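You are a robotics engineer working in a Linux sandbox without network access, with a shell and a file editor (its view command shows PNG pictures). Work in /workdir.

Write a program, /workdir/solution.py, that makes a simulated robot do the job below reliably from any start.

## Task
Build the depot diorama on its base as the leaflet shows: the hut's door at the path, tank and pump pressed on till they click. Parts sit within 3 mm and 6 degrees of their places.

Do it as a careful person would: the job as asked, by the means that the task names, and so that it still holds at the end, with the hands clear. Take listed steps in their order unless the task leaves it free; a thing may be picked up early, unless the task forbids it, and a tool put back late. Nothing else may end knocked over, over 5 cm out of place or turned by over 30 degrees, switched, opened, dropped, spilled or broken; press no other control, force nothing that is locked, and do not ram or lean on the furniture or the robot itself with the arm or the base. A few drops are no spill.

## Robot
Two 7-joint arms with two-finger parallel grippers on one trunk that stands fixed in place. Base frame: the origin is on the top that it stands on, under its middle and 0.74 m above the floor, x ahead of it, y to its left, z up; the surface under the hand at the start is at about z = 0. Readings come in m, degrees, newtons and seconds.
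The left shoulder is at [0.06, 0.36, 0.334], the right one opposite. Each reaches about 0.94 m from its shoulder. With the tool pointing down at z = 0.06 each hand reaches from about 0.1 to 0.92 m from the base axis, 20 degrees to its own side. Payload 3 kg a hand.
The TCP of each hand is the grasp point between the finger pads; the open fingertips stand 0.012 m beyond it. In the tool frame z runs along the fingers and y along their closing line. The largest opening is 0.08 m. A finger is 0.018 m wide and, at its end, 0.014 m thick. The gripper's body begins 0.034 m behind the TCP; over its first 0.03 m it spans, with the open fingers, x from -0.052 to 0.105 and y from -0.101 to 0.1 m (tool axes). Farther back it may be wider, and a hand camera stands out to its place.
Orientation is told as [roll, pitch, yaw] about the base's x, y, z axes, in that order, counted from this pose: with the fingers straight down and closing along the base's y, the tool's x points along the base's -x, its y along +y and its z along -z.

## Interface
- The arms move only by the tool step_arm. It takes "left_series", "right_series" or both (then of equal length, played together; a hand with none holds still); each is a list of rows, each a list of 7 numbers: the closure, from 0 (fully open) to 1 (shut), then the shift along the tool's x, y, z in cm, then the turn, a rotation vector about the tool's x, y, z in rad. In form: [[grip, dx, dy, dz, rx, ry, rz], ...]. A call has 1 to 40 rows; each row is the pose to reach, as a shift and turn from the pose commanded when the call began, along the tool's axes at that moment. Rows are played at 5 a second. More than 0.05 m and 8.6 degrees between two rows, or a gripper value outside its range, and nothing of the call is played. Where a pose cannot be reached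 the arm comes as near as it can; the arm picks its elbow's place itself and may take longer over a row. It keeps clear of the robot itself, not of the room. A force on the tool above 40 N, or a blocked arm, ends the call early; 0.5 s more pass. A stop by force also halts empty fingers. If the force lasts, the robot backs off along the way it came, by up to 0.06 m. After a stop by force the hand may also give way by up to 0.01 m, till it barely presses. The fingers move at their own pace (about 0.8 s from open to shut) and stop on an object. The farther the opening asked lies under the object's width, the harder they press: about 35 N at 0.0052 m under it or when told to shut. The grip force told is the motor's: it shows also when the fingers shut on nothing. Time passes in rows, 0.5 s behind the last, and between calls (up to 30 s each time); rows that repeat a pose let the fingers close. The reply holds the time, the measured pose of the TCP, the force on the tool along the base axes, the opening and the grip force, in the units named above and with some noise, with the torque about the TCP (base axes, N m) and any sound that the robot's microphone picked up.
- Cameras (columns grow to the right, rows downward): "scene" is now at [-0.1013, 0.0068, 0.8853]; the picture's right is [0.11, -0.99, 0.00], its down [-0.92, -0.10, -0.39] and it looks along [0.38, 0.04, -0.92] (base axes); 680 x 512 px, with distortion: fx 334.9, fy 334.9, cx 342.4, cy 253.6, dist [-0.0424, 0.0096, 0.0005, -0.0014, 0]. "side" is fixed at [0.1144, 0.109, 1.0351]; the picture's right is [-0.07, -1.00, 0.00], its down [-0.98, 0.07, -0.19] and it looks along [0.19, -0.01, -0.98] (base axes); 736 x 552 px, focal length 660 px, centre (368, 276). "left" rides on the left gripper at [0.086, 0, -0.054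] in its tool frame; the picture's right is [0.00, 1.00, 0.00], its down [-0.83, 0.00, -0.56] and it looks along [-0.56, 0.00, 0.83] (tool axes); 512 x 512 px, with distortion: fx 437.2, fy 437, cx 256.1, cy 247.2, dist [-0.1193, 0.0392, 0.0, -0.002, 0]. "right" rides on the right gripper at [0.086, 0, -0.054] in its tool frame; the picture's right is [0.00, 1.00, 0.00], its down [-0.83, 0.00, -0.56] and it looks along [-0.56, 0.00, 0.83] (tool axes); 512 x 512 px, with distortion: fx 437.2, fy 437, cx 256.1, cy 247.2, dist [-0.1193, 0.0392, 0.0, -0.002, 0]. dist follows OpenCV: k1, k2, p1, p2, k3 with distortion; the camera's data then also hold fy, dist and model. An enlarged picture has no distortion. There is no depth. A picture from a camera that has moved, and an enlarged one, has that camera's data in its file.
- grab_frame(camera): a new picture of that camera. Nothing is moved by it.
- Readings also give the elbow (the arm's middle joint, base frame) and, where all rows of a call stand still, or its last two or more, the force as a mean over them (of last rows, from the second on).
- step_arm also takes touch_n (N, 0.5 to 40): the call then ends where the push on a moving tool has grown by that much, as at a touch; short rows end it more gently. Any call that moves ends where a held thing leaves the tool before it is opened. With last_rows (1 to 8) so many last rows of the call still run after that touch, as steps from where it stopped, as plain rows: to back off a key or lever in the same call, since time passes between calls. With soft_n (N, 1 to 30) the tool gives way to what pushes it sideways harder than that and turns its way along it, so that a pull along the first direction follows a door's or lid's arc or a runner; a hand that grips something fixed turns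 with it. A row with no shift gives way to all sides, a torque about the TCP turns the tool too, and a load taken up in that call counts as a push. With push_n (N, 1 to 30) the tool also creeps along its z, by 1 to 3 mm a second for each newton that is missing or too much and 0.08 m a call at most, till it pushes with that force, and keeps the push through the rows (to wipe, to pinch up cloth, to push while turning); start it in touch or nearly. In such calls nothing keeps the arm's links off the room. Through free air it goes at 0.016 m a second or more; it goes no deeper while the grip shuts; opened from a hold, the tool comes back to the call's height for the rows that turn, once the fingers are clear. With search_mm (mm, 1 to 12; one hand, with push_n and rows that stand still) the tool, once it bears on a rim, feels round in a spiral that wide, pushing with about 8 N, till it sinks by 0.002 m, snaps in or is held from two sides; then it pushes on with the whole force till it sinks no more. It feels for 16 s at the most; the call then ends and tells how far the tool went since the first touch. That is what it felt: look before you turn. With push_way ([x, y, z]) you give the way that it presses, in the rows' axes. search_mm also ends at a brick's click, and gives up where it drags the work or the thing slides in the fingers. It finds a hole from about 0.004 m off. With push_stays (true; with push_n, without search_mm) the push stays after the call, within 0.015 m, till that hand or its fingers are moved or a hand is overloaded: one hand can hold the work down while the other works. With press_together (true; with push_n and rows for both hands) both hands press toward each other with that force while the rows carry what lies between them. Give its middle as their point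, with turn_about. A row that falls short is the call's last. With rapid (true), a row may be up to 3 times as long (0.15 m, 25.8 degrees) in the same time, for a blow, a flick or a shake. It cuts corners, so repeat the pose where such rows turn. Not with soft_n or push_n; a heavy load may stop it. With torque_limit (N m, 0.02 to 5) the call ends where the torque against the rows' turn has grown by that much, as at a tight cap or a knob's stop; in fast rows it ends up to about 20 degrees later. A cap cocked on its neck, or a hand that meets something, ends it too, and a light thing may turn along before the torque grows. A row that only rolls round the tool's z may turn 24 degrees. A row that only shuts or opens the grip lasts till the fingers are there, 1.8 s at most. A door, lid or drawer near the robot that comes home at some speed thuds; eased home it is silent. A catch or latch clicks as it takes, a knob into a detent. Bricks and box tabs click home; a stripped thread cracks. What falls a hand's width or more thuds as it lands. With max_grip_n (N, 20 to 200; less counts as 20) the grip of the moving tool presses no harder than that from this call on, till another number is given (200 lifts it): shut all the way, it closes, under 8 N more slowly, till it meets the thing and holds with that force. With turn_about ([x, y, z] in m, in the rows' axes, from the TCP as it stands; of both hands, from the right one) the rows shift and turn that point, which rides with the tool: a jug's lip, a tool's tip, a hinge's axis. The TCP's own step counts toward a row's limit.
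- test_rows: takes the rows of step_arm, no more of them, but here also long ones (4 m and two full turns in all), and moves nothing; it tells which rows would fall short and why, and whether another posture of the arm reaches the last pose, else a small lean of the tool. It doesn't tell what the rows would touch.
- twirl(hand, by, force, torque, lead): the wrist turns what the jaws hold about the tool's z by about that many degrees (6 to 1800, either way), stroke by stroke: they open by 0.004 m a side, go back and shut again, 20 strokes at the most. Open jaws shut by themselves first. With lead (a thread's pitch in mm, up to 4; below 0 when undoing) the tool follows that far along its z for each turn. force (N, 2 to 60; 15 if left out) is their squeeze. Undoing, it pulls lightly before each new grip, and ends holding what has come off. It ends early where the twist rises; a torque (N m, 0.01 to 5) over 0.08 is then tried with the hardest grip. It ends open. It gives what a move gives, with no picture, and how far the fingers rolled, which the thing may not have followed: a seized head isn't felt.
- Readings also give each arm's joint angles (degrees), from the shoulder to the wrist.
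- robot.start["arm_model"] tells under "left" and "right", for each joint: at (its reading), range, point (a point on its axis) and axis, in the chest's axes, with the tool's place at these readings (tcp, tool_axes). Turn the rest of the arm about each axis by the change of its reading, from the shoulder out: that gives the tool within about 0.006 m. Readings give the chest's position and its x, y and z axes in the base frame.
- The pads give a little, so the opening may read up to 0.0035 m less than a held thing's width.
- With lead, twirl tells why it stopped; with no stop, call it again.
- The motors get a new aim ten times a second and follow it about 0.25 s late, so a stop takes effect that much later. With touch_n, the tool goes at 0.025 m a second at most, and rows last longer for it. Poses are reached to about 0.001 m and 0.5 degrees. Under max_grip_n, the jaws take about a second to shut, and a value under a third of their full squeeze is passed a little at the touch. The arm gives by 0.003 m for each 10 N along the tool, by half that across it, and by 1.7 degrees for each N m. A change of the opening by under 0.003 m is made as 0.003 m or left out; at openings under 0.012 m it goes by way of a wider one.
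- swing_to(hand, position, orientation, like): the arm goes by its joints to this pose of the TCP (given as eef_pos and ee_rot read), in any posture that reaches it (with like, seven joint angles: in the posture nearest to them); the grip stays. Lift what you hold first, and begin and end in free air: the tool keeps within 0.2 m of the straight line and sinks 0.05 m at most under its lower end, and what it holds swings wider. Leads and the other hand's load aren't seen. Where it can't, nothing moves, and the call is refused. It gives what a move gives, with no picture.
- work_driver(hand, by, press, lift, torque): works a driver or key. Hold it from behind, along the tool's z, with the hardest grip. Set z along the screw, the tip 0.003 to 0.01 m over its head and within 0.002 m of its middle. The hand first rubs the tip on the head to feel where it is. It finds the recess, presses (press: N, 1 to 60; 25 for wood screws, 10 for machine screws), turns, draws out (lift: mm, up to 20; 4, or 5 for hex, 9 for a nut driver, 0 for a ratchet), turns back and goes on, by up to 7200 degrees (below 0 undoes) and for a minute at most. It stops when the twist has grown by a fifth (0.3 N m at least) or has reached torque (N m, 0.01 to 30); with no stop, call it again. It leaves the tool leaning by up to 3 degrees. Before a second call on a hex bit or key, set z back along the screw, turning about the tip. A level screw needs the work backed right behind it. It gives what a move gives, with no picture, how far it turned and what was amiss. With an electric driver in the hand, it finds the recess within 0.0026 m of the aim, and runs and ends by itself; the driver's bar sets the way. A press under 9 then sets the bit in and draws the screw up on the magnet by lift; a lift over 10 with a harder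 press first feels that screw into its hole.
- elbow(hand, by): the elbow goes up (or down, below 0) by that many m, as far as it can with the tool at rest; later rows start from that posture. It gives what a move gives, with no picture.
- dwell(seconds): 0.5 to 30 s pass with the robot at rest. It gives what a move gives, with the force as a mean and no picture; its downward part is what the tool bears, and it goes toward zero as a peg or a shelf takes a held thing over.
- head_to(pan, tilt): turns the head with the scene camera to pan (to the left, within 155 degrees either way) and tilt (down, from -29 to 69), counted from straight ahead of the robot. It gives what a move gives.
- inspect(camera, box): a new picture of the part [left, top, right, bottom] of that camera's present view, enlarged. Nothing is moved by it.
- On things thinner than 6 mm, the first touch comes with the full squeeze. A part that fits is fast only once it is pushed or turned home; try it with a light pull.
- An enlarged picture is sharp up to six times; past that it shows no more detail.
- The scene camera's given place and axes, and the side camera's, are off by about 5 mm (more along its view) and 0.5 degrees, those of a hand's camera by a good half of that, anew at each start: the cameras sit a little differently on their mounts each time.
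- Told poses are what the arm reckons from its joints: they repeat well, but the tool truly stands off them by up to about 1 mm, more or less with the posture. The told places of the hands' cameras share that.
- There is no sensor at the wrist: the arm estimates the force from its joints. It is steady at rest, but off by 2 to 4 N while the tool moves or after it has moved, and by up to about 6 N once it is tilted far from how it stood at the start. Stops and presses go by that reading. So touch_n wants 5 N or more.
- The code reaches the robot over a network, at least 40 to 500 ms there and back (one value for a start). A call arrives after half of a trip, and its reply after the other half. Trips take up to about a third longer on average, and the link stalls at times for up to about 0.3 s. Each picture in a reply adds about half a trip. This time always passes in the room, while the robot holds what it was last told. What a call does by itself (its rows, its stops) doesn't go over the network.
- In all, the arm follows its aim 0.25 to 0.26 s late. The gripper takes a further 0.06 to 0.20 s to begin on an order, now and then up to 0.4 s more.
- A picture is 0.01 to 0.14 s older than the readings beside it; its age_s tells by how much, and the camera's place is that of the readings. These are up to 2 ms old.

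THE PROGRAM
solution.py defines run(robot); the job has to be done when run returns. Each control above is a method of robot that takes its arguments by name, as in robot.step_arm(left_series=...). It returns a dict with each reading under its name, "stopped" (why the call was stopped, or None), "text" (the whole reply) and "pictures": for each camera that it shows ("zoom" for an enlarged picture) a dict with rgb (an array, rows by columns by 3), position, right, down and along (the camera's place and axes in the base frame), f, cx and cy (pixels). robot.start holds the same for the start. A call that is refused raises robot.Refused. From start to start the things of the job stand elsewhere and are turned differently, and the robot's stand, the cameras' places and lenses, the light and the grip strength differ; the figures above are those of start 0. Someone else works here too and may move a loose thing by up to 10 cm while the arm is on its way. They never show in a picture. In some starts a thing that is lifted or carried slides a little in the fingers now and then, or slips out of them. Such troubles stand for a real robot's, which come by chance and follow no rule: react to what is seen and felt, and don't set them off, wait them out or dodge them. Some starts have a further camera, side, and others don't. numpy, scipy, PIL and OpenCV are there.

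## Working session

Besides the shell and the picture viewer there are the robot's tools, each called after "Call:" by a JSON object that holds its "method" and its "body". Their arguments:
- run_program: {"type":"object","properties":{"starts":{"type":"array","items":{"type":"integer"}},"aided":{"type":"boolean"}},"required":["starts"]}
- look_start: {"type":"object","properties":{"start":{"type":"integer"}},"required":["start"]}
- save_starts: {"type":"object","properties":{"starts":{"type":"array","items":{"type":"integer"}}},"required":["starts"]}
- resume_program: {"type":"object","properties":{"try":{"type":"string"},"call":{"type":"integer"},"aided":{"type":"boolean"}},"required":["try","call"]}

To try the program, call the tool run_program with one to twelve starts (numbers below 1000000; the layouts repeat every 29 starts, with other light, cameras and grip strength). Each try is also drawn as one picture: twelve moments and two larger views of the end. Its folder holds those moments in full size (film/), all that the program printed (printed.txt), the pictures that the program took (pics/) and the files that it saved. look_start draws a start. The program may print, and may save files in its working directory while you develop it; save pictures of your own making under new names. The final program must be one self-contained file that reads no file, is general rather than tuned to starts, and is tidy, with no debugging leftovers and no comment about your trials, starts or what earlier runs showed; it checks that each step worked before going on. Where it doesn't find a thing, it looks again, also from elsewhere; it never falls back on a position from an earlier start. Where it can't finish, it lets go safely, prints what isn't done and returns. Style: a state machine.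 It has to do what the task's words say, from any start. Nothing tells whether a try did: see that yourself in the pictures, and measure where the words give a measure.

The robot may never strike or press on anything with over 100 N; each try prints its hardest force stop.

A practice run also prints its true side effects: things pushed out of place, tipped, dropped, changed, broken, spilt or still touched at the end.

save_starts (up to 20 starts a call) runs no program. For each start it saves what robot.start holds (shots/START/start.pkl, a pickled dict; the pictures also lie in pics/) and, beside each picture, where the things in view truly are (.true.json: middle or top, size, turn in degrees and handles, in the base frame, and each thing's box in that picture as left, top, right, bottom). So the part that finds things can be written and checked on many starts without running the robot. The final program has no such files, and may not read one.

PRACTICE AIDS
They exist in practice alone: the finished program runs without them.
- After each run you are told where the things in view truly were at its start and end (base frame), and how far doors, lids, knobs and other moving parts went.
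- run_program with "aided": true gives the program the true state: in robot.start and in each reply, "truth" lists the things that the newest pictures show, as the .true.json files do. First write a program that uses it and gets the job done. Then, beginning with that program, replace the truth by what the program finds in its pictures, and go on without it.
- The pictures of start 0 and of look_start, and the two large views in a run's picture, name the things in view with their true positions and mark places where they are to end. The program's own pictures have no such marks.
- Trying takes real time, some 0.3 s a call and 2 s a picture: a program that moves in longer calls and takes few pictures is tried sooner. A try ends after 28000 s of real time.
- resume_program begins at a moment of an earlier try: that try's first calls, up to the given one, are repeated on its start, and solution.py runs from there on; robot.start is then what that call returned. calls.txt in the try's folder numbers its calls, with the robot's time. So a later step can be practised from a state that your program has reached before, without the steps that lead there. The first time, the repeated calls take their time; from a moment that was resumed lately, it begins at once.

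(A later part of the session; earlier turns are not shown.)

```bash
cd /workdir; cat src/e_rig.py src/k_crew.py
```

```text
# ------------------------------------------------------------ the controls

FULL_OPENING = 0.08
GIVE = 0.3 * MM  # of the arm, for each newton along the tool


class Trouble(Exception):
    """A step did not go as it should. The graver that is, the less often it is tried again."""

    def __init__(self, what, gravity=1):
        super().__init__(what)
        self.gravity = gravity


class Rig:
    """The robot's controls in terms of poses, with its latest readings."""

    def __init__(self, robot):
        self.robot, self.readings = robot, dict(robot.start, pictures=None)
        self.arms = {hand: Arm(hand, robot.start) for hand in HANDS}
        self.closure = {hand: max(0.0, 1 - self.opening(hand) / FULL_OPENING) for hand in HANDS}
        self.cameras = {name: Camera(name) for name in HANDS + ('scene',)}
        self.frames = {name: View(robot.start['pictures'][name], camera) for name, camera in self.cameras.items()}
        self.trim, self.clicks = dict.fromkeys(HANDS, np.eye(4)), 0
        self.mount = {hand: inverse(self.tool(hand)) @ self.frames[hand].told for hand in HANDS}

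    def call(self, control, **arguments):
        try:
            reply = getattr(self.robot, control)(**arguments)
        except self.robot.Refused as refusal:
            raise Trouble(f'{control} was refused: {refusal}') from None
        self.readings.update(reply, pictures=None)
        self.clicks += any(sound in str(reply.get('heard')) for sound in ('click', 'snap'))
        return reply

    def tool(self, hand):
        """The tool's pose by the arm's readings, trimmed to agree with its camera's last picture."""
        rot = Rotation.from_euler('xyz', self.readings[hand + '_ee_rot'], degrees=True).as_matrix()
        return frame(rot @ DOWN, self.readings[hand + '_eef_pos']) @ self.trim[hand]

    def posture(self, hand):
        return self.arms[hand].posture(self.readings[hand + '_joint angles'])

    def opening(self, hand):
        return self.readings[hand + '_opening']

    def force(self, hand):
        return np.array(self.readings[hand + '_force'])

    def glide(self, hand, poses, pace=0.02, **options):
        """Moves the tool in straight lines through poses, by pace (m) a row. Tells why it stopped, if it did."""
        back = inverse(self.tool(hand))
        rows, last = [], np.zeros(6)
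        for pose in poses:
            goal = to_twist(back @ pose)
            way, angle = np.linalg.norm((goal - last).reshape(2, 3), axis=1)
            count = int(max(way / pace, angle / min(0.13, 8 * pace))) + 1
            rows += list(np.linspace(last, goal, count + 1)[1:])
            last = goal
        done = np.eye(4)
        for first in range(0, len(rows), 40):
            steps = [to_twist(inverse(done) @ from_twist(row)) for row in rows[first:first + 40]]
            series = [[self.closure[hand], *(100 * s[:3]).tolist(), *s[3:].tolist()] for s in steps]
            stopped = self.call('step_arm', **{hand + '_series': series}, **options)['stopped']
            if stopped:
                return stopped
            done = done @ from_twist(steps[-1])
        return None

    def set_jaws(self, hand, *openings, **options):
        """Takes the fingers through these openings with the tool at rest."""
        closures = [float(np.clip(1 - opening / FULL_OPENING, 0, 1)) for opening in openings]
        self.closure[hand] = closures[-1]
        self.call('step_arm', **{hand + '_series': [[c] + [0.0] * 6 for c in closures + closures[-1:]]}, **options)

    def push(self, hand, way, force, seconds=1.0, **options):
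        """Lets the tool creep along a way till it pushes with a force, then takes the push off again."""
        rows = [[self.closure[hand]] + [0.0] * 6] * int(5 * seconds)
        self.call('step_arm', **{hand + '_series': rows}, push_n=force,
                  push_way=(way @ self.tool(hand)[:3, :3]).tolist(), **options)
        excess = -self.force(hand) @ way - 3
        if excess > 2:
            self.glide(hand, [shift(*-way * GIVE * excess) @ self.tool(hand)], pace=0.005)

    def swing(self, hand, posture):
        """Swings an arm toward a posture, and tells whether it is there now."""
        arm = self.arms[hand]
        tool = arm.tool(posture)
        angles = Rotation.from_matrix(tool[:3, :3] @ DOWN).as_euler('xyz', degrees=True)
        try:
            reply = self.call('swing_to', hand=hand, position=tool[:3, 3].tolist(), orientation=angles.tolist(),
                              like=arm.reading(posture).tolist())
        except Trouble:
            return False
        if reply['stopped']:
            raise Trouble(reply['stopped'])
        return gap(self.tool(hand), tool)[0] < 0.015 and np.abs(self.posture(hand) - posture).max() < 0.3

    def balls(self, hand):
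        arm = self.arms[hand]
        return arm.balls(arm.frames(self.posture(hand)))[0]

    def hand_bodies(self, hand):
        return [(make_fingers(self.opening(hand) / MM), self.tool(hand)), (PALM, self.tool(hand))]

    def zoom_box(self, name, points):
        whole = self.frames[name]
        if name in HANDS:
            whole.told = self.tool(name) @ self.mount[name]
        pixels = np.clip(whole.project(points), 0, whole.size)
        share = np.clip((np.ptp(pixels, axis=0) / whole.size).max() + 0.04, 0.17, 1)
        half = share * whole.size / 2
        middle = np.clip((pixels.min(0) + pixels.max(0)) / 2, half, whole.size - half)
        return np.r_[middle - half, middle + half].round().astype(int).tolist() if share < 0.85 else None

    def view(self, name, points=None, closely=False):
        """A new picture; with points, enlarged on them. It hides what is near the other hand, unless closely."""
        box = None if points is None else self.zoom_box(name, points)
        if box:
            view = View(self.call('inspect', camera=name, box=box)['pictures']['zoom'], self.cameras[name])
        else:
            view = View(self.call('grab_frame', camera=name)['pictures'][name], self.cameras[name])
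            self.frames[name].told = view.told
        if name in HANDS:
            self.trim[name] = self.trim[name] @ inverse(self.tool(name)) @ view.told @ inverse(self.mount[name])
            view.screens = self.hand_bodies(name)
        for hand in HANDS:
            shown = BALL_LINK < 5 if hand == name else ~(HAND_BALLS & closely)
            view.screens.append((Balls(self.balls(hand)[shown], BALL_SIZE[shown] + 0.008), np.eye(4)))
        view.screens.append((MAST, np.eye(4)))
        return view
# ------------------------------------------------- going about and looking

# How a part may have slid between the pads, in the tool's frame.
SLIDES = [shift(x=x * MM, z=z * MM) @ turn(Y, angle)
          for x, z, angle in ((0, 0, 0), (0, 6, 0), (-6, 0, 0), (6, 0, 0), (0, 2, -8), (0, 2, 8))]
SWIVELS = [shift(x=x * MM, z=z * MM) @ turn(Y, angle) for angle in sorted(range(-84, 85, 12), key=abs)
           for x, z in ((0, 0), (0, 12), (-9, 5), (9, 5))]


def held_leeway(tool, centre, shifts, turns):
    """The information matrix of a held part known to so many mm and degrees along the tool's axes."""
    back = tool[:3, :3].T
    slopes = np.block([[back, back @ np.cross(centre - tool[:3, 3], np.eye(3)).T], [np.zeros((3, 3)), back]])
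    return slopes.T @ np.diag(1 / np.r_[np.multiply(shifts, MM), np.radians(turns)] ** 2) @ slopes


def padded(points, margin):
    return (points[:, None] + block(*[(-margin, margin)] * 3)).reshape(-1, 3)


class Crew:
    """The arms and cameras at work in the room."""

    def __init__(self, rig, room):
        self.rig, self.room = rig, room
        self.loads = dict.fromkeys(HANDS, ())
        self.seen_at_start = dict(rig.frames)

    def space(self, hand):
        rival = other(hand)
        more = [apply(self.rig.tool(rival), hand_skin(self.rig.opening(rival), self.rig.opening(rival)))]
        if self.loads[rival]:
            solid, pose = self.loads[rival]
            more.append(apply(self.rig.tool(rival) @ pose, solid.skin))
        return Space(self.rig, hand, Obstacles(self.room, more=more), self.rig.posture(rival))

    def swing(self, hand, goal):
        """Takes an arm to a posture by a way that is clear; by another one where the arm won't go along."""
        rig = self.rig
        if np.abs(rig.posture(hand) - goal).max() < 0.03:
            return
        space, load = self.space(hand), load_balls(rig.opening(hand), *self.loads[hand])
        for attempt in range(5):
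            route = space.route(rig.posture(hand), goal, load, attempt)
            if route is None:
                break
            legs = [leg for a, b in zip(route, route[1:]) for leg in space.legs(a, b, 0.7 ** attempt)]
            if all(rig.swing(hand, leg) for leg in legs):
                return
        if np.any(np.greater(gap(rig.tool(hand), space.arm.tool(goal)), (0.015, 3))):
            raise Trouble(f'there is no clear way for the {hand} arm')

    def parked(self, hand):
        return np.abs(self.rig.posture(hand) - PARK[hand]).max() < 0.3

    def park(self, hand):
        if not self.parked(hand):
            self.swing(hand, PARK[hand])

    def travel(self, hand, goal):
        """Takes an arm to a posture; the other one first gets out of the way, unless it holds something."""
        if not self.loads[other(hand)]:
            self.park(other(hand))
        self.swing(hand, goal)

    def ease(self, hand, goal, away, within=0.35 * MM):
        """Brings the tool exactly to a pose. Its joints stick in tiny moves, so it backs away for each correction."""
        for _ in range(3):
            self.rig.glide(hand, [shift(*away * 4 * MM) @ goal] * 2 + [goal], pace=0.012)
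            miss = offset_from(goal, self.rig.tool(hand), np.zeros(3))
            if np.linalg.norm(np.cross(miss[:3], away)) < within and np.linalg.norm(miss[3:]) < within / 0.06:
                return
        if np.any(np.greater(gap(self.rig.tool(hand), goal), (2.5 * MM, 2))):
            raise Trouble(f'the {hand} hand falls short')

    def holds(self, hand):
        return self.rig.opening(hand) > 1.5 * MM

    def let_go(self, hand, opening):
        self.rig.set_jaws(hand, min(self.rig.opening(hand) + 4 * MM, opening), opening)
        self.loads[hand] = ()
        self.rig.glide(hand, [self.rig.tool(hand) @ shift(z=-BACK_OFF)], pace=0.008)

    def set_down(self, hand):
        """Lowers what a hand holds till it touches, and lets go of it there."""
        if self.loads[hand]:
            tool = self.rig.tool(hand)
            self.rig.glide(hand, [shift(z=-tool[2, 3]) @ tool], pace=0.004, touch_n=6)
            self.let_go(hand, self.rig.opening(hand) + 0.012)

    def calibrate(self):
        """Finds how each hand's camera sits, from the fingers in its first picture."""
        for hand in HANDS:
            view, tool = self.seen_at_start[hand], self.rig.tool(hand)
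            fingers, palm = self.rig.hand_bodies(hand)
            fit = fit_pose(fingers[0], tool, [view], [palm], 7 * MM, leeway(3, 3, 0.3, 0.3))
            if fit.quality > 0.35:
                view.camera.learn(view, fingers[0], fit, tool, leeway(0.3, 0.3, 2, 2))

    def scan(self, name, points=None):
        """Takes a picture and brings the room up to date by it."""
        view = self.rig.view(name, points)
        self.room.review(view)
        self.room.search(view, self.room.missing())
        return view

    def stations(self, hand, point, stances, fault):
        """(cost, hand, posture) of places from which a hand's camera sees a point.

        stances lists (distance, tilt of the tool, cost); fault tells the cost of an eye's place.
        """
        rival, found = other(hand), []
        space = self.space(hand) if self.loads[rival] else Space(self.rig, hand, Obstacles(self.room), PARK[rival])
        load, now = load_balls(self.rig.opening(hand), *self.loads[hand]), self.rig.posture(hand)
        for (distance, tilt, cost), yaw in itertools.product(stances, range(0, 360, 30)):
            tool = turn(Z, yaw) @ frame(DOWN) @ turn(Y, tilt)
            camera = tool @ self.rig.mount[hand]
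            place = shift(*point - apply(camera, distance * Z))
            postures, costs = space.postures(place @ tool, load)
            if len(postures):
                costs += 0.35 * np.linalg.norm((postures - now) * JOINT_EFFORT, axis=1) + (not self.parked(rival))
                found.append((costs.min() + cost + fault((place @ camera)[:3, 3]), hand, postures[costs.argmin()]))
        return found

    def look_at(self, point, distance=0.27, thing=None):
        """Brings the handiest camera near a point, where it sees the thing there, and scans what it shows."""
        def fault(eye):
            return 6 - 6 * shown_share(thing.solid, thing.pose, eye, around) if thing else 0

        around = self.room.bodies(thing) + [(MAST, np.eye(4))]
        stances = [(distance + farther, tilt, 12 * farther + abs(tilt - 10) / 60)
                   for farther in (0, 0.08, 0.2) for tilt in (-15, 0, 17, 34)]
        choices = [choice for hand in HANDS if not self.loads[other(hand)]
                   for choice in self.stations(hand, point, stances, fault)]
        if not choices:
            raise Trouble('no camera gets near')
        _, hand, posture = min(choices, key=lambda choice: choice[0])
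        self.travel(hand, posture)
        return self.scan(hand)

    def side_views(self, holder, part):
        """The other hand's view of a held part, lined up by the fingers that hold it, if such a view can be had."""
        def fault(eye):
            shown = shown_share(part.solid, part.pose, eye, around + [fingers]) + shown_share(*fingers, eye, around)
            return 12 - 6 * shown + 10 * max(0.65 - abs(unit(eye - part.centre) @ tool[:3, 1]), 0)

        rig, hand, tool = self.rig, other(holder), self.rig.tool(holder)
        fingers, palm = rig.hand_bodies(holder)
        arm = Balls(rig.balls(holder)[~HAND_BALLS], BALL_SIZE[~HAND_BALLS] + 0.008)
        around = self.room.bodies(part) + [palm, (arm, np.eye(4)), (MAST, np.eye(4))]
        stances = [(distance, tilt, 2 * distance) for distance in (0.36, 0.5, 0.65, 0.8) for tilt in (-15, -26, -36)]
        choices = self.stations(hand, (part.centre + tool[:3, 3]) / 2, stances, fault)
        points = np.vstack([apply(part.pose, part.solid.outer), apply(tool, [-0.02 * Z])])
        for _, _, posture in sorted(choices, key=lambda choice: choice[0])[:2]:
            self.swing(hand, posture)
            view = rig.view(hand, padded(points, 0.015), closely=True)
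            fit = fit_pose(*fingers, [view], self.room.bodies() + [palm], 9 * MM, leeway(4, 4, 0.2, 0.2), slack=0.3 * MM)
            if fit.quality > 0.35:
                view.told = tool @ inverse(fit.pose) @ view.told
                view.screens += [fingers, palm]
                return [view]
        return []

    def overview(self):
        """Scans the table from above, with the arms out of the way; yields each view."""
        for hand in sorted(HANDS, key=lambda h: -self.rig.tool(h)[2, 3]):
            self.park(hand)
        yield self.scan('scene')
        head = self.rig.frames['scene']
        middle = (self.room.base.centre if self.room.base.local is not None else head.on_level(head.size / 2, 0))[1]
        for x, y in itertools.product((0.18, 0.5), (middle - 0.28, middle + 0.17)):
            yield self.scan('scene', slab(x, y, 0.4, 0.5, 0, 0))
        for hand in HANDS:
            yield self.scan(hand)

    def comb(self, thing):
        """Looks over the table from near by, outward from where a thing is likeliest; yields each view."""
        room = self.room
        board = room.named('hut board' if thing.kind in WALLS + ('roof',) else 'yard board')
        likely = [t.centre[:2] for t in (thing, board, room.base) if t.local is not None] or [np.array([0.35, 0.2])]
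        spots = likely[0] + lattice((-0.6, -1.2), (0.61, 1.21), 0.2).reshape(-1, 2)
        spots = spots[(np.abs(spots[:, 0] - 0.32) < 0.38) & (np.linalg.norm(spots - likely[-1], axis=1) < KIT_RADIUS + 0.1)]
        for spot in sorted(spots, key=lambda s: np.linalg.norm(s - likely[0])):
            try:
                yield self.look_at(np.r_[spot, 0.02], 0.36)
            except Trouble:
                continue

    def sharpen(self, thing):
        """Makes sure that a thing has been seen from near by."""
        while not thing.found:
            self.find(thing.host if thing.seen else thing)
        if thing.blur > SHARP:
            self.look_at(thing.centre, 0.23 + 0.85 * thing.solid.radius, thing)
            if not thing.found:
                raise Trouble(f'the {thing.kind} is not where it was seen')

    def find(self, thing):
        """Searches till a thing is found: where it is likeliest, from above, then all over the table."""
        near = self.comb(thing)
        views = itertools.chain(itertools.islice(near, 1), self.overview(), near)
        while not thing.seen:
            if next(views, None) is None:
                raise Trouble(f'the {thing.kind} is nowhere to be seen', gravity=4)
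```

```bash
cd /workdir; cat src/g_room.py src/j_steps.py
```

```text
# --------------------------------------------------------- what stands where

PARTS = ('window wall', 'end wall', 'end wall', 'door wall', 'roof', 'tank', 'tree', 'trestle', 'pump', 'pipe',
         'pole', 'fence', 'fence')
SLACK = {**dict.fromkeys(SOLIDS, 0.3 * MM), **dict.fromkeys(WALLS + ('base',), 0.0), 'tree': MM, 'leaflet': MM}
# Poses that a fit doesn't find by itself: a lean in a holder, and a shift by which edges fall on one another.
LEANS = [turn(X, angle) for angle in (-6, 6)]
VARIANTS = {**dict.fromkeys(WALLS + ('pole',), LEANS), 'fence': LEANS + [shift(x=x * MM) for x in (-7, -3.5, 3.5, 7)]}
KIT_RADIUS = 0.62
SHARP = 3.5 * MM


class Thing:
    """A thing of the job where it was last seen; blur (m) is how far off that may be.

    It is known once it has been seen from near by.
    """

    def __init__(self, kind):
        self.kind, self.solid = kind, SOLIDS[kind]
        self.host, self.local, self.blur = None, None, 1.0
        self.seen = self.known = self.held = self.built = False
        self.mirages = []

    @property
    def pose(self):
        return self.local if self.host is None else self.host.pose @ self.local

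    @property
    def centre(self):
        return apply(self.pose, self.solid.centre)

    @property
    def found(self):
        return self.seen and (self.host is None or self.host.found)

    def rides(self, thing):
        return self.host is not None and (self.host is thing or self.host.rides(thing))

    def put(self, pose, blur, host=None):
        self.local = pose if host is None else inverse(host.pose) @ pose
        self.host, self.blur, self.seen = host, blur, True
        self.known |= blur <= SHARP

    def covers(self, points):
        """Which points lie over this fixture."""
        return np.all(np.abs(apply(inverse(self.pose), points)[..., :2]) < self.solid.high[:2], -1)


def view_error(view, point):
    """How far a view may misplace what it shows at a point."""
    return 0.5 * MM + np.linalg.norm(point - view.eye) * (0.007 if view.camera.name in HANDS else 0.014)


def flat_on_table(pose):
    return shift(z=-pose[2, 3]) @ about(pose[:3, 3], swing_onto(pose[:3, 2], Z)) @ pose


def shown_share(solid, pose, eye, around, view=None):
    """How much of a body is in sight from an eye, and within a view's frame."""
    points = apply(pose, solid.skin[::len(solid.skin) // 80 + 1])
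    free = trace(around, eye, unit(points - eye))[1] > np.linalg.norm(points - eye, axis=1) - 4 * MM
    return (free if view is None else free & view.shows(points)).mean()


class Room:
    """The things of the job, kept up to date by each new view."""

    def __init__(self, arms):
        self.stands = np.vstack([STAND + arm.shoulder * [1, 1, 0] for arm in arms.values()])
        self.things = [Thing(kind) for kind in FIXTURES + PARTS]
        self.heaps = np.zeros((0, 3))

    @property
    def base(self):
        return self.things[0]

    @property
    def floors(self):
        return self.things[:3]

    @property
    def parts(self):
        return self.things[len(FIXTURES):]

    def loose(self, kind):
        """The part of a kind that is to be built in next: of two, the one that is harder to reach."""
        return min((t for t in self.parts if t.kind == kind and not t.built),
                   key=lambda t: cdist([t.centre], self.stands).min() if t.found else np.inf)

    def imagined(self, base_pose, steps):
        """The room as it would be with the base in a pose and these steps done."""
        room = copy.deepcopy(self, {id(solid): solid for solid in SOLIDS.values()})
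        room.base.put(base_pose, MM)
        for step in steps:
            part = room.loose(step.kind)
            part.put(room.named(step.support).pose @ step.seat, MM)
            part.built = True
        return room

    def named(self, kind):
        return next(t for t in self.things if t.kind == kind)

    def missing(self):
        return [t for t in self.things if not t.seen and not t.held]

    def bodies(self, *but):
        return [(TABLE, np.eye(4))] + [(t.solid, t.pose) for t in self.things if t.found and t not in but]

    def wall(self):
        """A frame on the wall behind the kit, with y into it. The leaflet's back is at it, and the boards face it."""
        leaflet, boards = self.named('leaflet'), self.floors[1:]
        if leaflet.local is None:
            return shift(x=0.66) @ turn(Z, -90)
        ahead = sum(t.pose[:3, 1] * np.sign(t.pose[0, 1]) for t in (leaflet, *boards) if t.local is not None)
        return shift(*apply(leaflet.pose, leaflet.solid.high[1] * Y)) @ swing_onto(Y, ahead * [1, 1, 0])

    def level(self, points):
        """The height of the table, board or base under points."""
        return np.max([np.zeros(np.shape(points)[:-1])]
                      + [t.covers(points) * (GROUND if t is self.base else BOARD_TOP) * MM
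                         for t in self.floors if t.seen], axis=0)

    def upright(self, thing, pose):
        """Whether a thing in a pose stands upright on one floor."""
        feet = self.level(apply(pose, thing.solid.outer[thing.solid.outer[:, 2] < MM]))
        return thing.kind in FIXTURES or (angle_between(pose[:3, 2], Z) < 4 and not np.ptp(feet))

    def settled(self, thing, pose, eye):
        """A pose slid along the line of sight till it rests on its floor."""
        points, centre = apply(pose, thing.solid.outer), apply(pose, thing.solid.centre)
        if self.upright(thing, pose):
            pose = about(centre, swing_onto(pose[:3, 2], Z)) @ pose
            points = pose[None, :3, 3]
        rise = (self.level(points) * (thing.kind not in FIXTURES) - points[:, 2]).max()
        return shift(*(centre - eye) * rise / min(centre[2] - eye[2], -0.03)) @ pose

    def measure(self, thing, view, start, blur, solid=None):
        """Fits a resting thing in a view, from a pose that may be off by blur."""
        def fitted(pose):
            height, tilt = (0.4, error / 20) if fixture else (0.4, 1) if self.upright(thing, pose) else (1.5, 4)
            prior = leeway(blur / MM, max(height, error / 3), tilt, np.degrees(blur / solid.radius) + 3 * (not fixture))
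            resting = self.settled(thing, pose, view.eye)
            return fit_pose(solid, pose, [view], around, 1.5 * blur, prior, resting, slack=SLACK[thing.kind])

        solid, error, fixture = solid or thing.solid, view_error(view, start[:3, 3]) / MM, thing.kind in FIXTURES
        riders = [t for t in self.things if t.rides(thing) and t.seen and not t.held]
        around = self.bodies(thing, *riders) + [(t.solid, start @ inverse(thing.pose) @ t.pose) for t in riders]
        fits = [fitted(start @ variant) for variant in (np.eye(4), *VARIANTS.get(thing.kind, ()))]
        best = max(fits, key=lambda fit: fit.quality)
        return best if best.beats(fits[0], 0.4) else fits[0]

    def accept(self, thing, pose, view):
        """Takes a pose that was seen in a view for a thing's own."""
        blur, first = view_error(view, pose[:3, 3]), thing.local is None
        if blur > SHARP:
            pose = self.settled(thing, pose, view.eye)
        on_base = self.base.seen and thing.kind not in FIXTURES and self.base.covers(pose[:3, 3])
        thing.put(pose, blur, self.base if on_base else None)
        for kind, x, y in HOLDERS.get(thing.kind, ()) if first else ():
            for part in [t for t in self.parts if t.kind == kind and t.local is None][:1]:
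                part.put(pose @ shift(x * MM, y * MM, BOARD_TOP * MM), 4 * MM, thing)

    def review(self, view):
        """Checks things against a view: corrects those that are there, and strikes those that are gone."""
        gain = colour_gain(view, self.bodies())
        if gain is not None:
            view.camera.gain = gain
            view.balance(gain)
        for thing in self.things:
            if not thing.found or thing.held or thing.built:
                continue
            fixture, error = thing.kind in FIXTURES, view_error(view, thing.centre)
            if not fixture and (view.camera.name not in HANDS or thing.solid.radius < 22 * view.pixel_size(thing.centre)):
                continue
            share = shown_share(thing.solid, thing.pose, view.eye, self.bodies(thing) + view.screens, view)
            if share < (0.2 if fixture else 0.4):
                continue
            fit = self.measure(thing, view, thing.pose, thing.blur + error + MM)
            if fit.quality > 0.5:
                if thing is self.base and fit.quality > 0.6 and share > 0.35:
                    fit = self.calibrate(view, fit)
                if error < 2.5 * thing.blur:
                    self.accept(thing, fit.pose, view)
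            elif share > 0.55 and not (fixture and thing.known and fit.quality > 0.4):
                thing.seen = False
                if thing.blur > 2 * error and not thing.known:
                    self.refute(thing)

    def refute(self, thing):
        """Takes back a sighting from afar, and what rested on it."""
        thing.mirages.append(thing.centre)
        for doubtful in [t for t in self.things if t is thing or t.rides(thing)]:
            doubtful.host, doubtful.local, doubtful.seen = None, None, False

    def calibrate(self, view, fit):
        """Corrects a camera's mount by the base, which lies flat on the table."""
        before = view.pose
        view.camera.learn(view, self.base.solid, fit, flat_on_table(fit.pose), leeway(500, 0.6, 0.1, 90))
        fit.pose = view.pose @ inverse(before) @ fit.pose
        return fit

    def vacant(self, thing, pose):
        """Whether no other part is known to be where a thing would be in a pose."""
        centre = apply(pose, thing.solid.centre)
        return all(np.linalg.norm(t.centre - centre) > 0.012 for t in self.parts if t.found and t is not thing)

    def search(self, view, things):
        """Looks for missing things in a view."""
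        sketch = Sketch(view, self.bodies(), 2.5 * MM) if things else None
        for thing in things:
            fixture, best = thing.kind in FIXTURES, Fit(None)
            stocked = thing.kind in HOLDERS and thing.local is None
            for pose in [] if thing.seen else sketch.candidates(thing.kind):
                centre = apply(pose, thing.solid.centre)
                remote = self.base.local is not None and np.linalg.norm(centre - self.base.centre) > KIT_RADIUS
                refuted = any(np.linalg.norm(centre - place) < 0.03 for place in thing.mirages)
                tiny = thing.solid.radius < 19 * view.pixel_size(centre)
                if remote or tiny or best.quality > 0.85 or (refuted and view_error(view, centre) > SHARP):
                    continue
                fit = self.measure(thing, view, pose, 4 * MM + 0.03 * thing.solid.radius, LOOKS[thing.kind] if stocked else None)
                if fit.quality > best.quality and self.vacant(thing, fit.pose):
                    best = fit if shown_share(thing.solid, fit.pose, view.eye, view.screens, view) > 0.3 else best
            if best.quality > (0.56 if fixture or thing.kind == 'tank' else 0.64):
                self.accept(thing, best.pose, view)
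                sketch.add([(t.solid, t.pose) for t in self.things if thing in (t, t.host)])

    def follow(self, support, views, reach):
        """Measures the base anew in views from near by, and a part on it that is to bear another."""
        base = self.base
        fit = fit_pose(base.solid, base.pose, views, self.bodies(base), reach, leeway(2, 0.6, 0.15, 0.5),
                       flat_on_table(base.pose), count=500)
        if fit.quality > 0.5:
            base.put(fit.pose, MM)
        elif fit.points > 60:
            base.seen = False
        if support is not base and base.seen:
            fit = fit_pose(support.solid, support.pose, views, self.bodies(support), reach, leeway(1, 0.3, 0.1, 1),
                           slack=SLACK[support.kind])
            if fit.quality > 0.5:
                support.put(fit.pose, MM, base)

    def seated(self, part, step, views):
        """Fits a part that should stand in its seat, or in the way to it. The first view shows its support."""
        support = self.named(step.support)
        self.follow(support, views[:1], 3 * MM)
        seat = min(support.pose @ step.seat @ symmetries(part.kind, 15), key=lambda pose: gap(pose, part.pose)[1])
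        fits = [fit_pose(part.solid, start, views, self.bodies(part), 3 * MM, leeway(0.6, free, 1, 1.5),
                         slack=SLACK[part.kind])
                for start, free in ((seat, 1), (shift(z=part.pose[2, 3] - seat[2, 3]) @ seat, 4))]
        fit = fits[int(fits[1].quality > fits[0].quality + 0.03)]
        if fit.quality > 0.45:
            part.put(fit.pose, MM, support)
        return fit

    def lose(self, part, pose):
        """Notes that a part has fallen from a pose."""
        centre = apply(pose, part.solid.centre)
        part.put(set_on(part.solid, frame(pose[:3, :3]), centre, self.level(centre)), 1.0)
        part.held = part.seen = False

    def note_clutter(self, view):
        """Takes large strange patches for heaps that grow toward their middles."""
        sketch = Sketch(view, self.bodies(), 6 * MM)
        clutter = sketch.clutter()
        inward = cv2.distanceTransform(clutter.astype(np.uint8), cv2.DIST_L2, 3)[clutter] / sketch.span(1.0)
        points = view.on_level(sketch.pixels(np.argwhere(clutter)[:, ::-1]), 0.01)
        points[:, 2] = np.minimum(0.012 + 0.45 * inward, 0.08)
        self.heaps = np.vstack([self.heaps, points])
# ------------------------------------------------------- the leaflet's steps

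class Step:
    """A part's seat on its support (mm, degrees), how deep it goes in (mm), and the parts that it needs there."""

    def __init__(self, kind, place, depth, yaw=0, support='base', needs=(), clicks=False):
        self.kind, self.depth, self.clicks = kind, depth * MM, clicks
        self.support, self.needs = support, (support, *needs)
        self.seat = shift(*np.multiply(place, MM)) @ turn(Z, yaw)

    def misfit(self, pose):
        """How far a pose on the support is off the seat: sideways (m), upward (m) and in degrees."""
        there, centre = inverse(self.seat) @ pose, SOLIDS[self.kind].centre
        way = apply(there, centre) - centre
        turns = [gap(there, copy)[1] for copy in symmetries(self.kind, 360)] if FOLDS[self.kind] else [angle_between(there[:3, 2], Z)]
        return np.linalg.norm(way[:2]), way[2], min(turns)


STEPS = (Step('window wall', (HUT[0], HUT[1] + 34, GROUND), 44),
         Step('end wall', (HUT[0] - 50, HUT[1], GROUND), 44, yaw=90),
         Step('end wall', (HUT[0] + 50, HUT[1], GROUND), 44, yaw=90),
         Step('door wall', (HUT[0], HUT[1] - 34, GROUND), 44),
         Step('roof', (*HUT, 73.2), 7, needs=WALLS),
         Step('pipe', (0, 0, 34.2), 13.8, support='roof'),
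         Step('trestle', (*TOWER, 10), 14),
         Step('tank', (0, 0, 84), 11, support='trestle', clicks=True),
         Step('pump', (*PUMP_PIN, GROUND), 11, clicks=True),
         Step('tree', (*TREE_HOLE, 10), 14),
         Step('pole', (*POLE_SOCKET, 10), 14),
         Step('fence', (*FENCE_SEATS[0], 10), 14),
         Step('fence', (*FENCE_SEATS[1], 10), 14))
MOST_SLIDE, MOST_TWIST = 0.038, 20


def base_margins(room, pose):
    """How far the base in a pose would be from what is fixed round it, and from the loose parts."""
    things = [t for t in room.things[1:] if t.found and not t.rides(room.base)]
    fixed = [room.stands, room.heaps, MAST.skin] + [apply(t.pose, t.solid.skin) for t in things if t.kind in FIXTURES]
    loose = [MAST.skin] + [apply(t.pose, t.solid.outer) for t in things if t.kind not in FIXTURES]
    beyond = [np.abs(apply(inverse(pose), np.vstack(points))) - room.base.solid.high for points in (fixed, loose)]
    return np.array([b.max(1).min() for b in beyond])


def handier_base(rig, room, first):
    """A pose near its first to which the base has to be slid lest a later step find no room; or None."""
    def cost(pose, step):
        later = room.imagined(pose, STEPS[:STEPS.index(step)])
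        planner = Planner(rig, later, later.loose(step.kind), step, [])
        move = planner.part.found and planner.best_move(planner.part.pose, planner.seats(), 2 * FAIR_COST)
        return move.cost ** 2 if move else MOST_COST ** 2

    now = room.base.pose
    costs = {step: cost(now, step) for step in STEPS if step.kind in WALLS + ('pole', 'fence')}
    if max(costs.values()) < (1.5 * FAIR_COST) ** 2:
        return None
    best, bound = None, 0.7 * sum(costs.values())
    least = np.minimum(base_margins(room, now) - 2 * MM, (0.008, 0.04))
    ways = np.vstack([np.zeros(3), unit(lathe([(1, 0)], sides=12)) * MOST_SLIDE])
    for way, yaw in itertools.product(ways, np.linspace(-MOST_TWIST, MOST_TWIST, 5)):
        pose, total = shift(*way) @ first @ turn(Z, yaw), 0
        if all(np.all(base_margins(room, blend(now, pose, share)) > least) for share in (1, 0.7, 0.35)):
            for step in sorted(costs, key=costs.get, reverse=True):
                total += cost(pose, step) if total < bound else 0
            if total < bound:
                best, bound = pose, total
    return best


def walk(room, goal):
    """Poses through which the base gets to a goal. It turns only while it slides, so it goes to and fro on the way."""
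    poses = [room.base.pose]
    for share in np.linspace(0, 1, int(gap(poses[0], goal)[1] / 1.2) + 1)[1:]:
        middle = blend(poses[0], goal, share)
        least = min(base_margins(room, middle).min(), 5 * MM)
        beside = [shift(*way) @ middle for way in lathe([(8 * MM, 0)], sides=8)]
        free = [pose for pose in beside if base_margins(room, pose).min() > least]
        poses.append(max(free + [middle], key=lambda pose: gap(pose, poses[-1])[0]))
    return poses[1:] + [goal]
```

```bash
cd /workdir; cat src/h_space.py; cat dev/edit.py; cat dev/build.py
```

```text
# --------------------------------------------------- free space and the ways

PARK = {hand: np.radians([out, -25, 0, -110, 0, 55, 0]) for hand, out in zip(HANDS, (20, -20))}
AT_EASE = np.radians([0, 10, 0, -120, 0, 130, 0])
JOINT_EFFORT = np.array([1, 1, 0.8, 0.8, 0.5, 0.5, 0.3])
CRUISE_HEIGHT, CRUISE_GAP, LOW_TOLL = 0.17, 0.022, 250
BACK_OFF, LIFT, CARRY_HEIGHT = 0.06, 0.035, 0.31
FINGER_BALLS = 4


class Obstacles:
    """Points on all that stands on the table, and on what may stand at the wall beside the kit."""

    def __init__(self, room, but=(), more=()):
        things = [t for t in room.things if t.local is not None and not t.held]
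        centres = np.array([t.centre for t in things if t.kind not in FIXTURES] + [np.zeros(3)])
        to_kit = cKDTree(centres[:, :2])
        self.wall = room.wall()
        bank = lattice((-1.2, -0.225), (1.6, 0.01), 0.025).reshape(-1, 2)
        bank = apply(self.wall, np.c_[bank, np.minimum(1.9 * (bank[:, 1] + 0.235), 0.27)])
        bank = bank[to_kit.query(bank[:, :2])[0] > 0.2]
        heaps = room.heaps[to_kit.query(room.heaps[:, :2])[0] > 0.06]
        for thing in things:
            if thing.kind in FIXTURES:
                bank, heaps = bank[~thing.covers(bank)], heaps[~thing.covers(heaps)]
        skins = np.vstack([apply(t.pose, t.solid.skin[(t.solid.skin[:, 2] > 0.011) | (t.kind not in FIXTURES)])
                           for t in things if t not in but] + [MAST.skin, room.stands, *more])
        self.points = np.vstack([skins, bank, heaps])
        self.tree = cKDTree(self.points, 32, compact_nodes=False, balanced_tree=False)

    def to_wall(self, points):
        """How far points are before the wall, allowing for its heading to be a little off."""
        local = apply(inverse(self.wall), points)
        return -local[..., 1] - 0.04 * np.abs(local[..., 0])

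    def distance(self, points):
        nearest = self.tree.query(points, distance_upper_bound=0.12)[0]
        return np.minimum.reduce([nearest, points[..., 2] - BOARD_TOP * MM, self.to_wall(points)])

    def near(self, point, radius):
        return self.points[cdist([point], self.points)[0] < radius]


def load_balls(opening, solid=None, pose=None):
    """Centres, in the tool's frame, of small balls that cover the fingers and what they hold."""
    centres = [(0, side * (opening / 2 + y), z) for side in (-1, 1) for y, z in ((0.007, 0.002), (0.018, -0.02))]
    if solid is None:
        return np.array(centres)
    sparse = solid.skin[np.unique(np.round(solid.skin / 0.022), axis=0, return_index=True)[1]]
    return np.vstack([centres, apply(pose, sparse)])


class Space:
    """Where one arm can go, with the other in a given posture."""

    def __init__(self, rig, hand, obstacles, rival_posture):
        self.arm, self.obstacles = rig.arms[hand], obstacles
        rival = rig.arms[other(hand)]
        self.rival = rival.balls(rival.frames(rival_posture))[0]

    def gaps(self, postures, load=None):
        """For each posture, the arm's least gap and its lowest point. The hand counts only with a load."""
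        frames = self.arm.frames(postures)
        balls = self.arm.balls(frames)
        counted = (BALL_LINK >= 2) & (~HAND_BALLS | (load is not None))
        centres, sizes, own = balls[:, counted], BALL_SIZE[counted], 1.5 * own_room(balls)
        if load is not None:
            held = np.einsum('nij,kj->nki', frames[:, -1, :3, :3], load) + frames[:, -1, None, :3, 3]
            centres, sizes = np.concatenate([centres, held], 1), np.r_[sizes, np.full(len(load), 0.011)]
            trunk = BALL_LINK <= 3
            apart = np.linalg.norm(held[:, :, None] - balls[:, None, trunk], axis=-1) - BALL_SIZE[trunk]
            own = np.minimum(own, apart.min((1, 2)))
        to_rival = (cdist(centres.reshape(-1, 3), self.rival) - BALL_SIZE).min(1).reshape(len(centres), -1)
        room = np.minimum(self.obstacles.distance(centres), to_rival) - sizes
        return np.minimum(room.min(1), own), (centres[..., 2] - sizes).min(1)

    def postures(self, tool, load=None, least=0.012):
        """The postures that reach a pose with room to spare, and their costs; the easiest first."""
        postures = self.arm.solve(tool)
        if not len(postures):
            return postures, np.zeros(0)
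        gaps = self.gaps(postures, load)[0]
        costs = (((postures - AT_EASE) ** 2) @ [0.05, 0.1, 0.3, 0.1, 0.2, 0.1, 0.02]
                 + 4 * np.maximum(0.3 - self.arm.spare(postures), 0) + 40 * np.maximum(0.04 - gaps, 0)
                 + 3 * np.maximum(postures[:, 3] + 0.9, 0))
        order = [i for i in np.argsort(costs) if gaps[i] > least]
        return postures[order], costs[order]

    def ways_out(self, posture):
        """Postures on the way up from one, straight and slanting away from the arm's stand."""
        tool = self.arm.tool(posture)
        away, found = unit((tool[:3, 3] - self.arm.shoulder) * [1, 1, 0]), []
        for way in (Z, unit(Z + away), unit(Z - away / 2), unit(Z / 4 + away)):
            passed = [posture]
            for far in (0.05, 0.1, 0.16):
                passed = self.arm.follow(passed[-1], [shift(*way * (far - less)) @ tool for less in (0.025, 0)])
                if passed is None:
                    break
                found.append(passed[-1])
        return found

    def toll(self, a, b, load, least):
        """What a swing costs beside its length: nothing if it is high and clear, infinity if it is barred.

        Near its two ends, it may be as tight as least allows.
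        """
        postures = np.linspace(a, b, int(np.abs(b - a) @ JOINT_EFFORT / 0.07) + 3)
        rising = np.arange(len(postures)) * MM
        least = np.minimum(np.minimum(least[0] + rising, least[1] + rising[::-1]), CRUISE_GAP)
        if np.any(self.gaps(postures[2::5], load)[0] < least[2::5]):
            return np.inf
        gaps, lowest = self.gaps(postures, load)
        if np.any(gaps < least):
            return np.inf
        sideways = np.linalg.norm(np.diff(self.track(postures), axis=0), axis=1)
        low = LOW_TOLL * sideways @ np.maximum(CRUISE_HEIGHT - lowest[1:], 0)
        lofty = (len(load) > FINGER_BALLS) * np.maximum(self.arm.frames(postures)[:, -1, 2, 3] - CARRY_HEIGHT, 0).sum()
        # With the upper arm upright, the first and third joints share an axis and can't be steered apart.
        rolled = np.abs(b - a)[[0, 2]].min() * np.maximum(1 - np.abs(postures[:, 1]) / 0.2, 0).mean()
        return low + lofty + 4 * rolled + 10 * np.maximum(1.5 * CRUISE_GAP - gaps, 0).sum()

    def track(self, postures):
        """Coordinates in which a step is as long as the hand's sideways sweep."""
        tools = self.arm.frames(postures)[:, -1]
        return np.c_[tools[:, :2, 3], 0.05 * tools[:, :2, 1]]

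    def estimates(self, nodes, load):
        """The lengths of the swings between postures, and the tolls that their ends let expect."""
        track, low = self.track(nodes), CRUISE_HEIGHT - self.gaps(nodes, load)[1]
        under = np.mean([np.maximum(share * low + (1 - share) * low[:, None], 0) for share in np.arange(0.05, 1, 0.1)], 0)
        return cdist(nodes * JOINT_EFFORT, nodes * JOINT_EFFORT) + 0.5, LOW_TOLL * cdist(track, track) * under

    def wriggle(self, posture, load, dice):
        """Postures that lead from a tight one, by small steps, to more room."""
        found = [posture]
        for _ in range(8):
            steps = dice.normal(0, 0.07, (60, 7)) / JOINT_EFFORT
            tries = np.clip(found[-1] + steps, self.arm.low + 0.05, self.arm.high - 0.05)
            gaps, lowest = self.gaps(tries, load)
            halfway = self.gaps((tries + found[-1]) / 2, load)[0]
            found.append(tries[np.argmax(np.minimum(gaps, 0.05) + np.minimum(halfway, 0.03) + 0.2 * np.minimum(lowest, CRUISE_HEIGHT))])
        return found[1:]

    def route(self, start, goal, load, variant=0):
        """Postures through which the arm can swing from start to goal, or None."""
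        nodes, dice = np.array([start, goal]), np.random.default_rng(variant)
        tightest, vias = self.gaps(nodes, load)[0].min(), self.ways_out(start) + self.ways_out(goal)
        for end in (start, goal):
            place = self.arm.tool(end)[:3, 3] - self.arm.shoulder
            vias += [np.r_[np.arctan2(place[1], place[0]), np.radians(bend), end[6]]
                     for bend in ((-10, 0, -125, 0, 115), (-30, 0, -135, 0, 105))]
            vias += [end + np.radians([0, -lift, 0, stretch, 0, 0, 0]) for lift, stretch in ((12, 0), (25, 0), (8, 12), (15, 25))]
        tolls, vias = {}, dice.normal(vias, 0.03 * variant)
        for spread in (0.2, 0.3, 0.5, 0.7, 0.4):
            vias = np.clip(vias, self.arm.low + 0.05, self.arm.high - 0.05)
            nodes = np.vstack([nodes, vias[self.gaps(vias, load)[0] > min(CRUISE_GAP, tightest)]])
            least = np.minimum(self.gaps(nodes, load)[0] - 3 * MM, CRUISE_GAP)
            lengths, expected = self.estimates(nodes, load)
            for _ in range(150):
                costs = lengths + 1.2 * expected + 0.3 + 0.002 * len(tolls) * lengths ** 2
                for (i, j), toll in tolls.items():
                    costs[i, j] = costs[j, i] = lengths[i, j] + toll
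                before, path = dijkstra(costs, indices=1, return_predecessors=True)[1], [0]
                if before[0] < 0:
                    break
                while path[-1] != 1:
                    path.append(before[path[-1]])
                fresh = [(i, j) for i, j in map(sorted, zip(path, path[1:])) if (i, j) not in tolls]
                if not fresh:
                    return nodes[path]
                for i, j in fresh:
                    tolls[i, j] = self.toll(nodes[i], nodes[j], load, least[[i, j]])
            vias = np.vstack([self.wriggle(start, load, dice), self.wriggle(goal, load, dice),
                              dice.choice(nodes, (30, 2)).mean(1) + dice.normal(0, spread, (30, 7))])
        return None

    def legs(self, a, b, longest=1.0):
        """A swing cut into legs on which the tool keeps near a straight line."""
        middle = (a + b) / 2
        places = self.arm.frames([a, middle, b])[:, -1, :3, 3]
        if np.linalg.norm(places[1] - places[::2].mean(0)) < 0.04 and (np.abs(b - a) * np.maximum(JOINT_EFFORT, 0.45)).max() < longest:
            return [b]
        return self.legs(a, middle, longest) + self.legs(middle, b, longest)
import re
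def swap(path,name,new):
    """replace a top-level def/class (or, with 'Class.method', a method) by new text"""
    s=open(path).read()
    if '.' in name:
        c,m=name.split('.');a=re.search(rf'^class {c}\b',s,re.M).start()
        k=re.compile(rf'^(    @\w+\n)?    def {m}\(',re.M).search(s,a);e=re.compile(r'^(?:    def |    @|\S)',re.M).search(s,k.end())
    else:
        k=re.search(rf'^(def|class) {name}\b',s,re.M);e=re.compile(r'^\S',re.M).search(s,k.end())
    end=e.start() if e else len(s);old=s[k.start():end];tail=old[len(old.rstrip('\n')):]
    open(path,'w').write(s[:k.start()]+(new.strip('\n')+tail if new.strip() else '')+s[end:])
def rep(path,a,b,n=1):
    s=open(path).read();assert s.count(a)==n,(s.count(a),a);open(path,'w').write(s.replace(a,b))
import glob,sys
def build(out='solution.py',extras=()):
    s='\n\n'.join(open(f).read().rstrip('\n')+'\n' for f in sorted(glob.glob('/workdir/src/*.py')))
    for extra in extras: s+='\n\n'+open(extra).read()
    compile(s,out,'exec');open(out,'w').write(s)
if __name__=='__main__':
    build('/workdir/dev/sol.py',['/workdir/dev/debug.py'])
    if len(sys.argv)>1: build('/workdir/solution.py',[] if sys.argv[1]=='final' else ['/workdir/dev/debug.py']+[a for a in sys.argv[1:] if a!='debug'])
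```

```bash
cd /workdir; cat dev/debug.py; ls runs | tail -n 12
```

```text
# ---- practice-only layer
import pickle,time,os,sys,traceback
np.set_printoptions(precision=2,suppress=True,linewidth=200)
DBG=dict(n=0,calls=0,log=None,b=None)
def log(*a):
    print(*a,file=DBG['log'],flush=True)
def print(*a,_p=print,**k):
    _p(*a,**k)
    if DBG['log'] and not k: log('!!',*a)
def show(P):
    return f"{(P[:3,3]*1000).round(2)} rpy{Rotation.from_matrix(P[:3,:3]).as_euler('xyz',degrees=True).round(2)}"
def twist(P):
    v=to_twist(P);return f"{(v[:3]*1000).round(2)}mm {np.degrees(v[3:]).round(2)}deg"
NAMES={id(s):k for k,s in list(LOOKS.items())+list(SOLIDS.items())}
def solid_of(k): return SOLIDS[k]
def step_of(i): return STEPS[i]
_red=Solid.__reduce_ex__
Solid.__reduce_ex__=lambda s,p:(solid_of,(NAMES[id(s)],)) if id(s) in NAMES else (Solid,(s.pieces,s.spacing/MM))
Step.__reduce_ex__=lambda s,p:(step_of,(STEPS.index(s),))
class Pick(pickle.Pickler):
    def persistent_id(self,o):
        if o is DBG['b'].rig.robot: return 'robot'
        if callable(o) and globals().get(getattr(o,'__name__',''))is o and getattr(o,'__module__',None)==Solid.__module__: return o.__name__
class Unpick(pickle.Unpickler):
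    def persistent_load(self,k): return DBG.get('robot') if k=='robot' else globals()[k]
def dump(o,name): Pick(open(name,'wb')).dump(o)
def undump(name): return Unpick(open(name,'rb')).load()
View.__getstate__=lambda v:{**v.__dict__,'image':None,'rgb':cv2.imencode('.png',v.rgb)[1]}
def _set(v,d): v.__dict__.update(d);v.rgb=cv2.imdecode(v.rgb,1);v.balance(d.get('used',np.ones(3)))
View.__setstate__=_set
_bal=View.balance
def bal(v,g): v.used=g;_bal(v,g)
View.balance=bal
_fit=fit_pose
def fit_pose(solid,start,views,around,reach,prior,anchor=None,**k):
    f=_fit(solid,start,views,around,reach,prior,anchor,**k);who=sys._getframe(1).f_code.co_name
    if who=='measure': who=sys._getframe(2).f_code.co_name
    if DBG['log'] and (who!='search' or f.quality>.5):
        d=offset_from(f.pose,start,solid.centre)
        log(f"    fit#{len(DBG['fits'])} {who} {NAMES.get(id(solid),'fingers')} q={f.quality:.2f} n={f.points} d={(d[:3]*1000).round(2)} {np.degrees(d[3:]).round(2)}")
        DBG['fits'].append(dict(solid=solid,start=start,views=views,eyes=[v.pose for v in views],around=around,reach=reach,prior=prior,anchor=anchor,k=k,pose=f.pose))
    return f
_call=Rig.call
def call(self,control,**a):
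    DBG['calls']+=1
    try: r=_call(self,control,**a)
    except Trouble as t: log('  REFUSED',control,t,np.round(a.get('like',0)),self.readings.get(a.get('hand','')+'_joint angles'));raise
    h=a.get('hand') or ('left' if 'left_series' in a else 'right' if 'right_series' in a else None)
    extra={k:v for k,v in r.items() if not k.startswith(('left_','right_','chest','head','left joints','right joints','taken','stopped in')) and k not in('clock','text','pictures','truth','stopped')}
    o={k:v for k,v in a.items() if k not in('left_series','right_series','position','orientation','like','hand','push_way')}
    s=f"  {DBG['calls']} {control} {o if o else ''}"
    if h:
        s+=f" {h[0]} {(self.tool(h)[:3,3]*1000).round(2)} F{self.force(h).round(1)} o{self.opening(h)*1000:.1f}"
        if 'like' in a: s+=f" dq{np.abs(np.subtract(a['like'],r[h+'_joint angles'])).max():.0f}"
        else: s+=f" rows{len(a[h+'_series'])} T{np.array(r[h+'_torque']).round(2)}"
    log(s,(r.get('stopped') or '').split('; the commanded')[0].replace('the force on the tool changed by as much as was asked','touch'),extra or '');return r
Rig.call=call
_adv=Builder.advance
def advance(self):
    n=DBG['n']=DBG['n']+1;DBG['fits']=[];dump((DBG['calls'],self),f'state/{n:03d}.pkl')
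    log(f"[{n}] {self.state.name} {self.part.kind if self.part else ''} call={DBG['calls']} t={self.rig.readings['clock']:.0f} cpu={time.process_time():.0f}")
    was=self.state;held=self.in_hand if was is State.WITNESS else None
    try: s=_adv(self)
    finally:
        if DBG['fits']: dump(DBG['fits'],f'state/{n:03d}_fits.pkl')
    m=self.move
    if was in(State.PLAN,State.CARRY) and m: log(f"    move {m.purpose} {m.hand} cost {m.cost:.1f} lean {angle_between(m.take.tool[:3,2],-Z):.0f}/{angle_between(m.leave.tool[:3,2],-Z):.0f} w{m.grip.width*1000:.1f} open{m.take.opening*1000:.0f} grip {show(m.grip.pose)}")
    if was in(State.RELEASE,State.CHECK) and self.part.local is not None: log('    on seat',twist(inverse(self.support.pose@self.step.seat)@self.part.pose),(np.array(self.step.misfit(inverse(self.support.pose)@self.part.pose))*[1000,1000,1]).round(1),self.felt_home)
    if was is State.WITNESS and self.crew.loads[self.hand]: log('    witness',twist(self.in_hand@inverse(held)),'foot',((self.in_hand-held)[:3,3]*1000).round(1))
    if was is State.INSERT: log(f'    shortfall {self.shortfall()*1000:.1f}')
    return s
Builder.advance=advance
def start(robot,resume=None):
    os.makedirs('state',exist_ok=True);DBG['log']=open('log.txt','w');DBG['robot']=robot
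    if resume:
        DBG['calls'],b=undump(resume);b.rig.readings.update({k:v for k,v in robot.start.items() if k!='pictures'})
    else: b=Builder(robot)
    DBG['b']=b;return b
def run(robot):
    b=start(robot)
    try: b.run()
    except Exception: log(traceback.format_exc());print(traceback.format_exc()[-600:])
017_start0
017_start1
018_start11
018_start12
018_start13
018_start14
018_start5
018_start7
019_start11
019_start12
019_start13
019_start14
```

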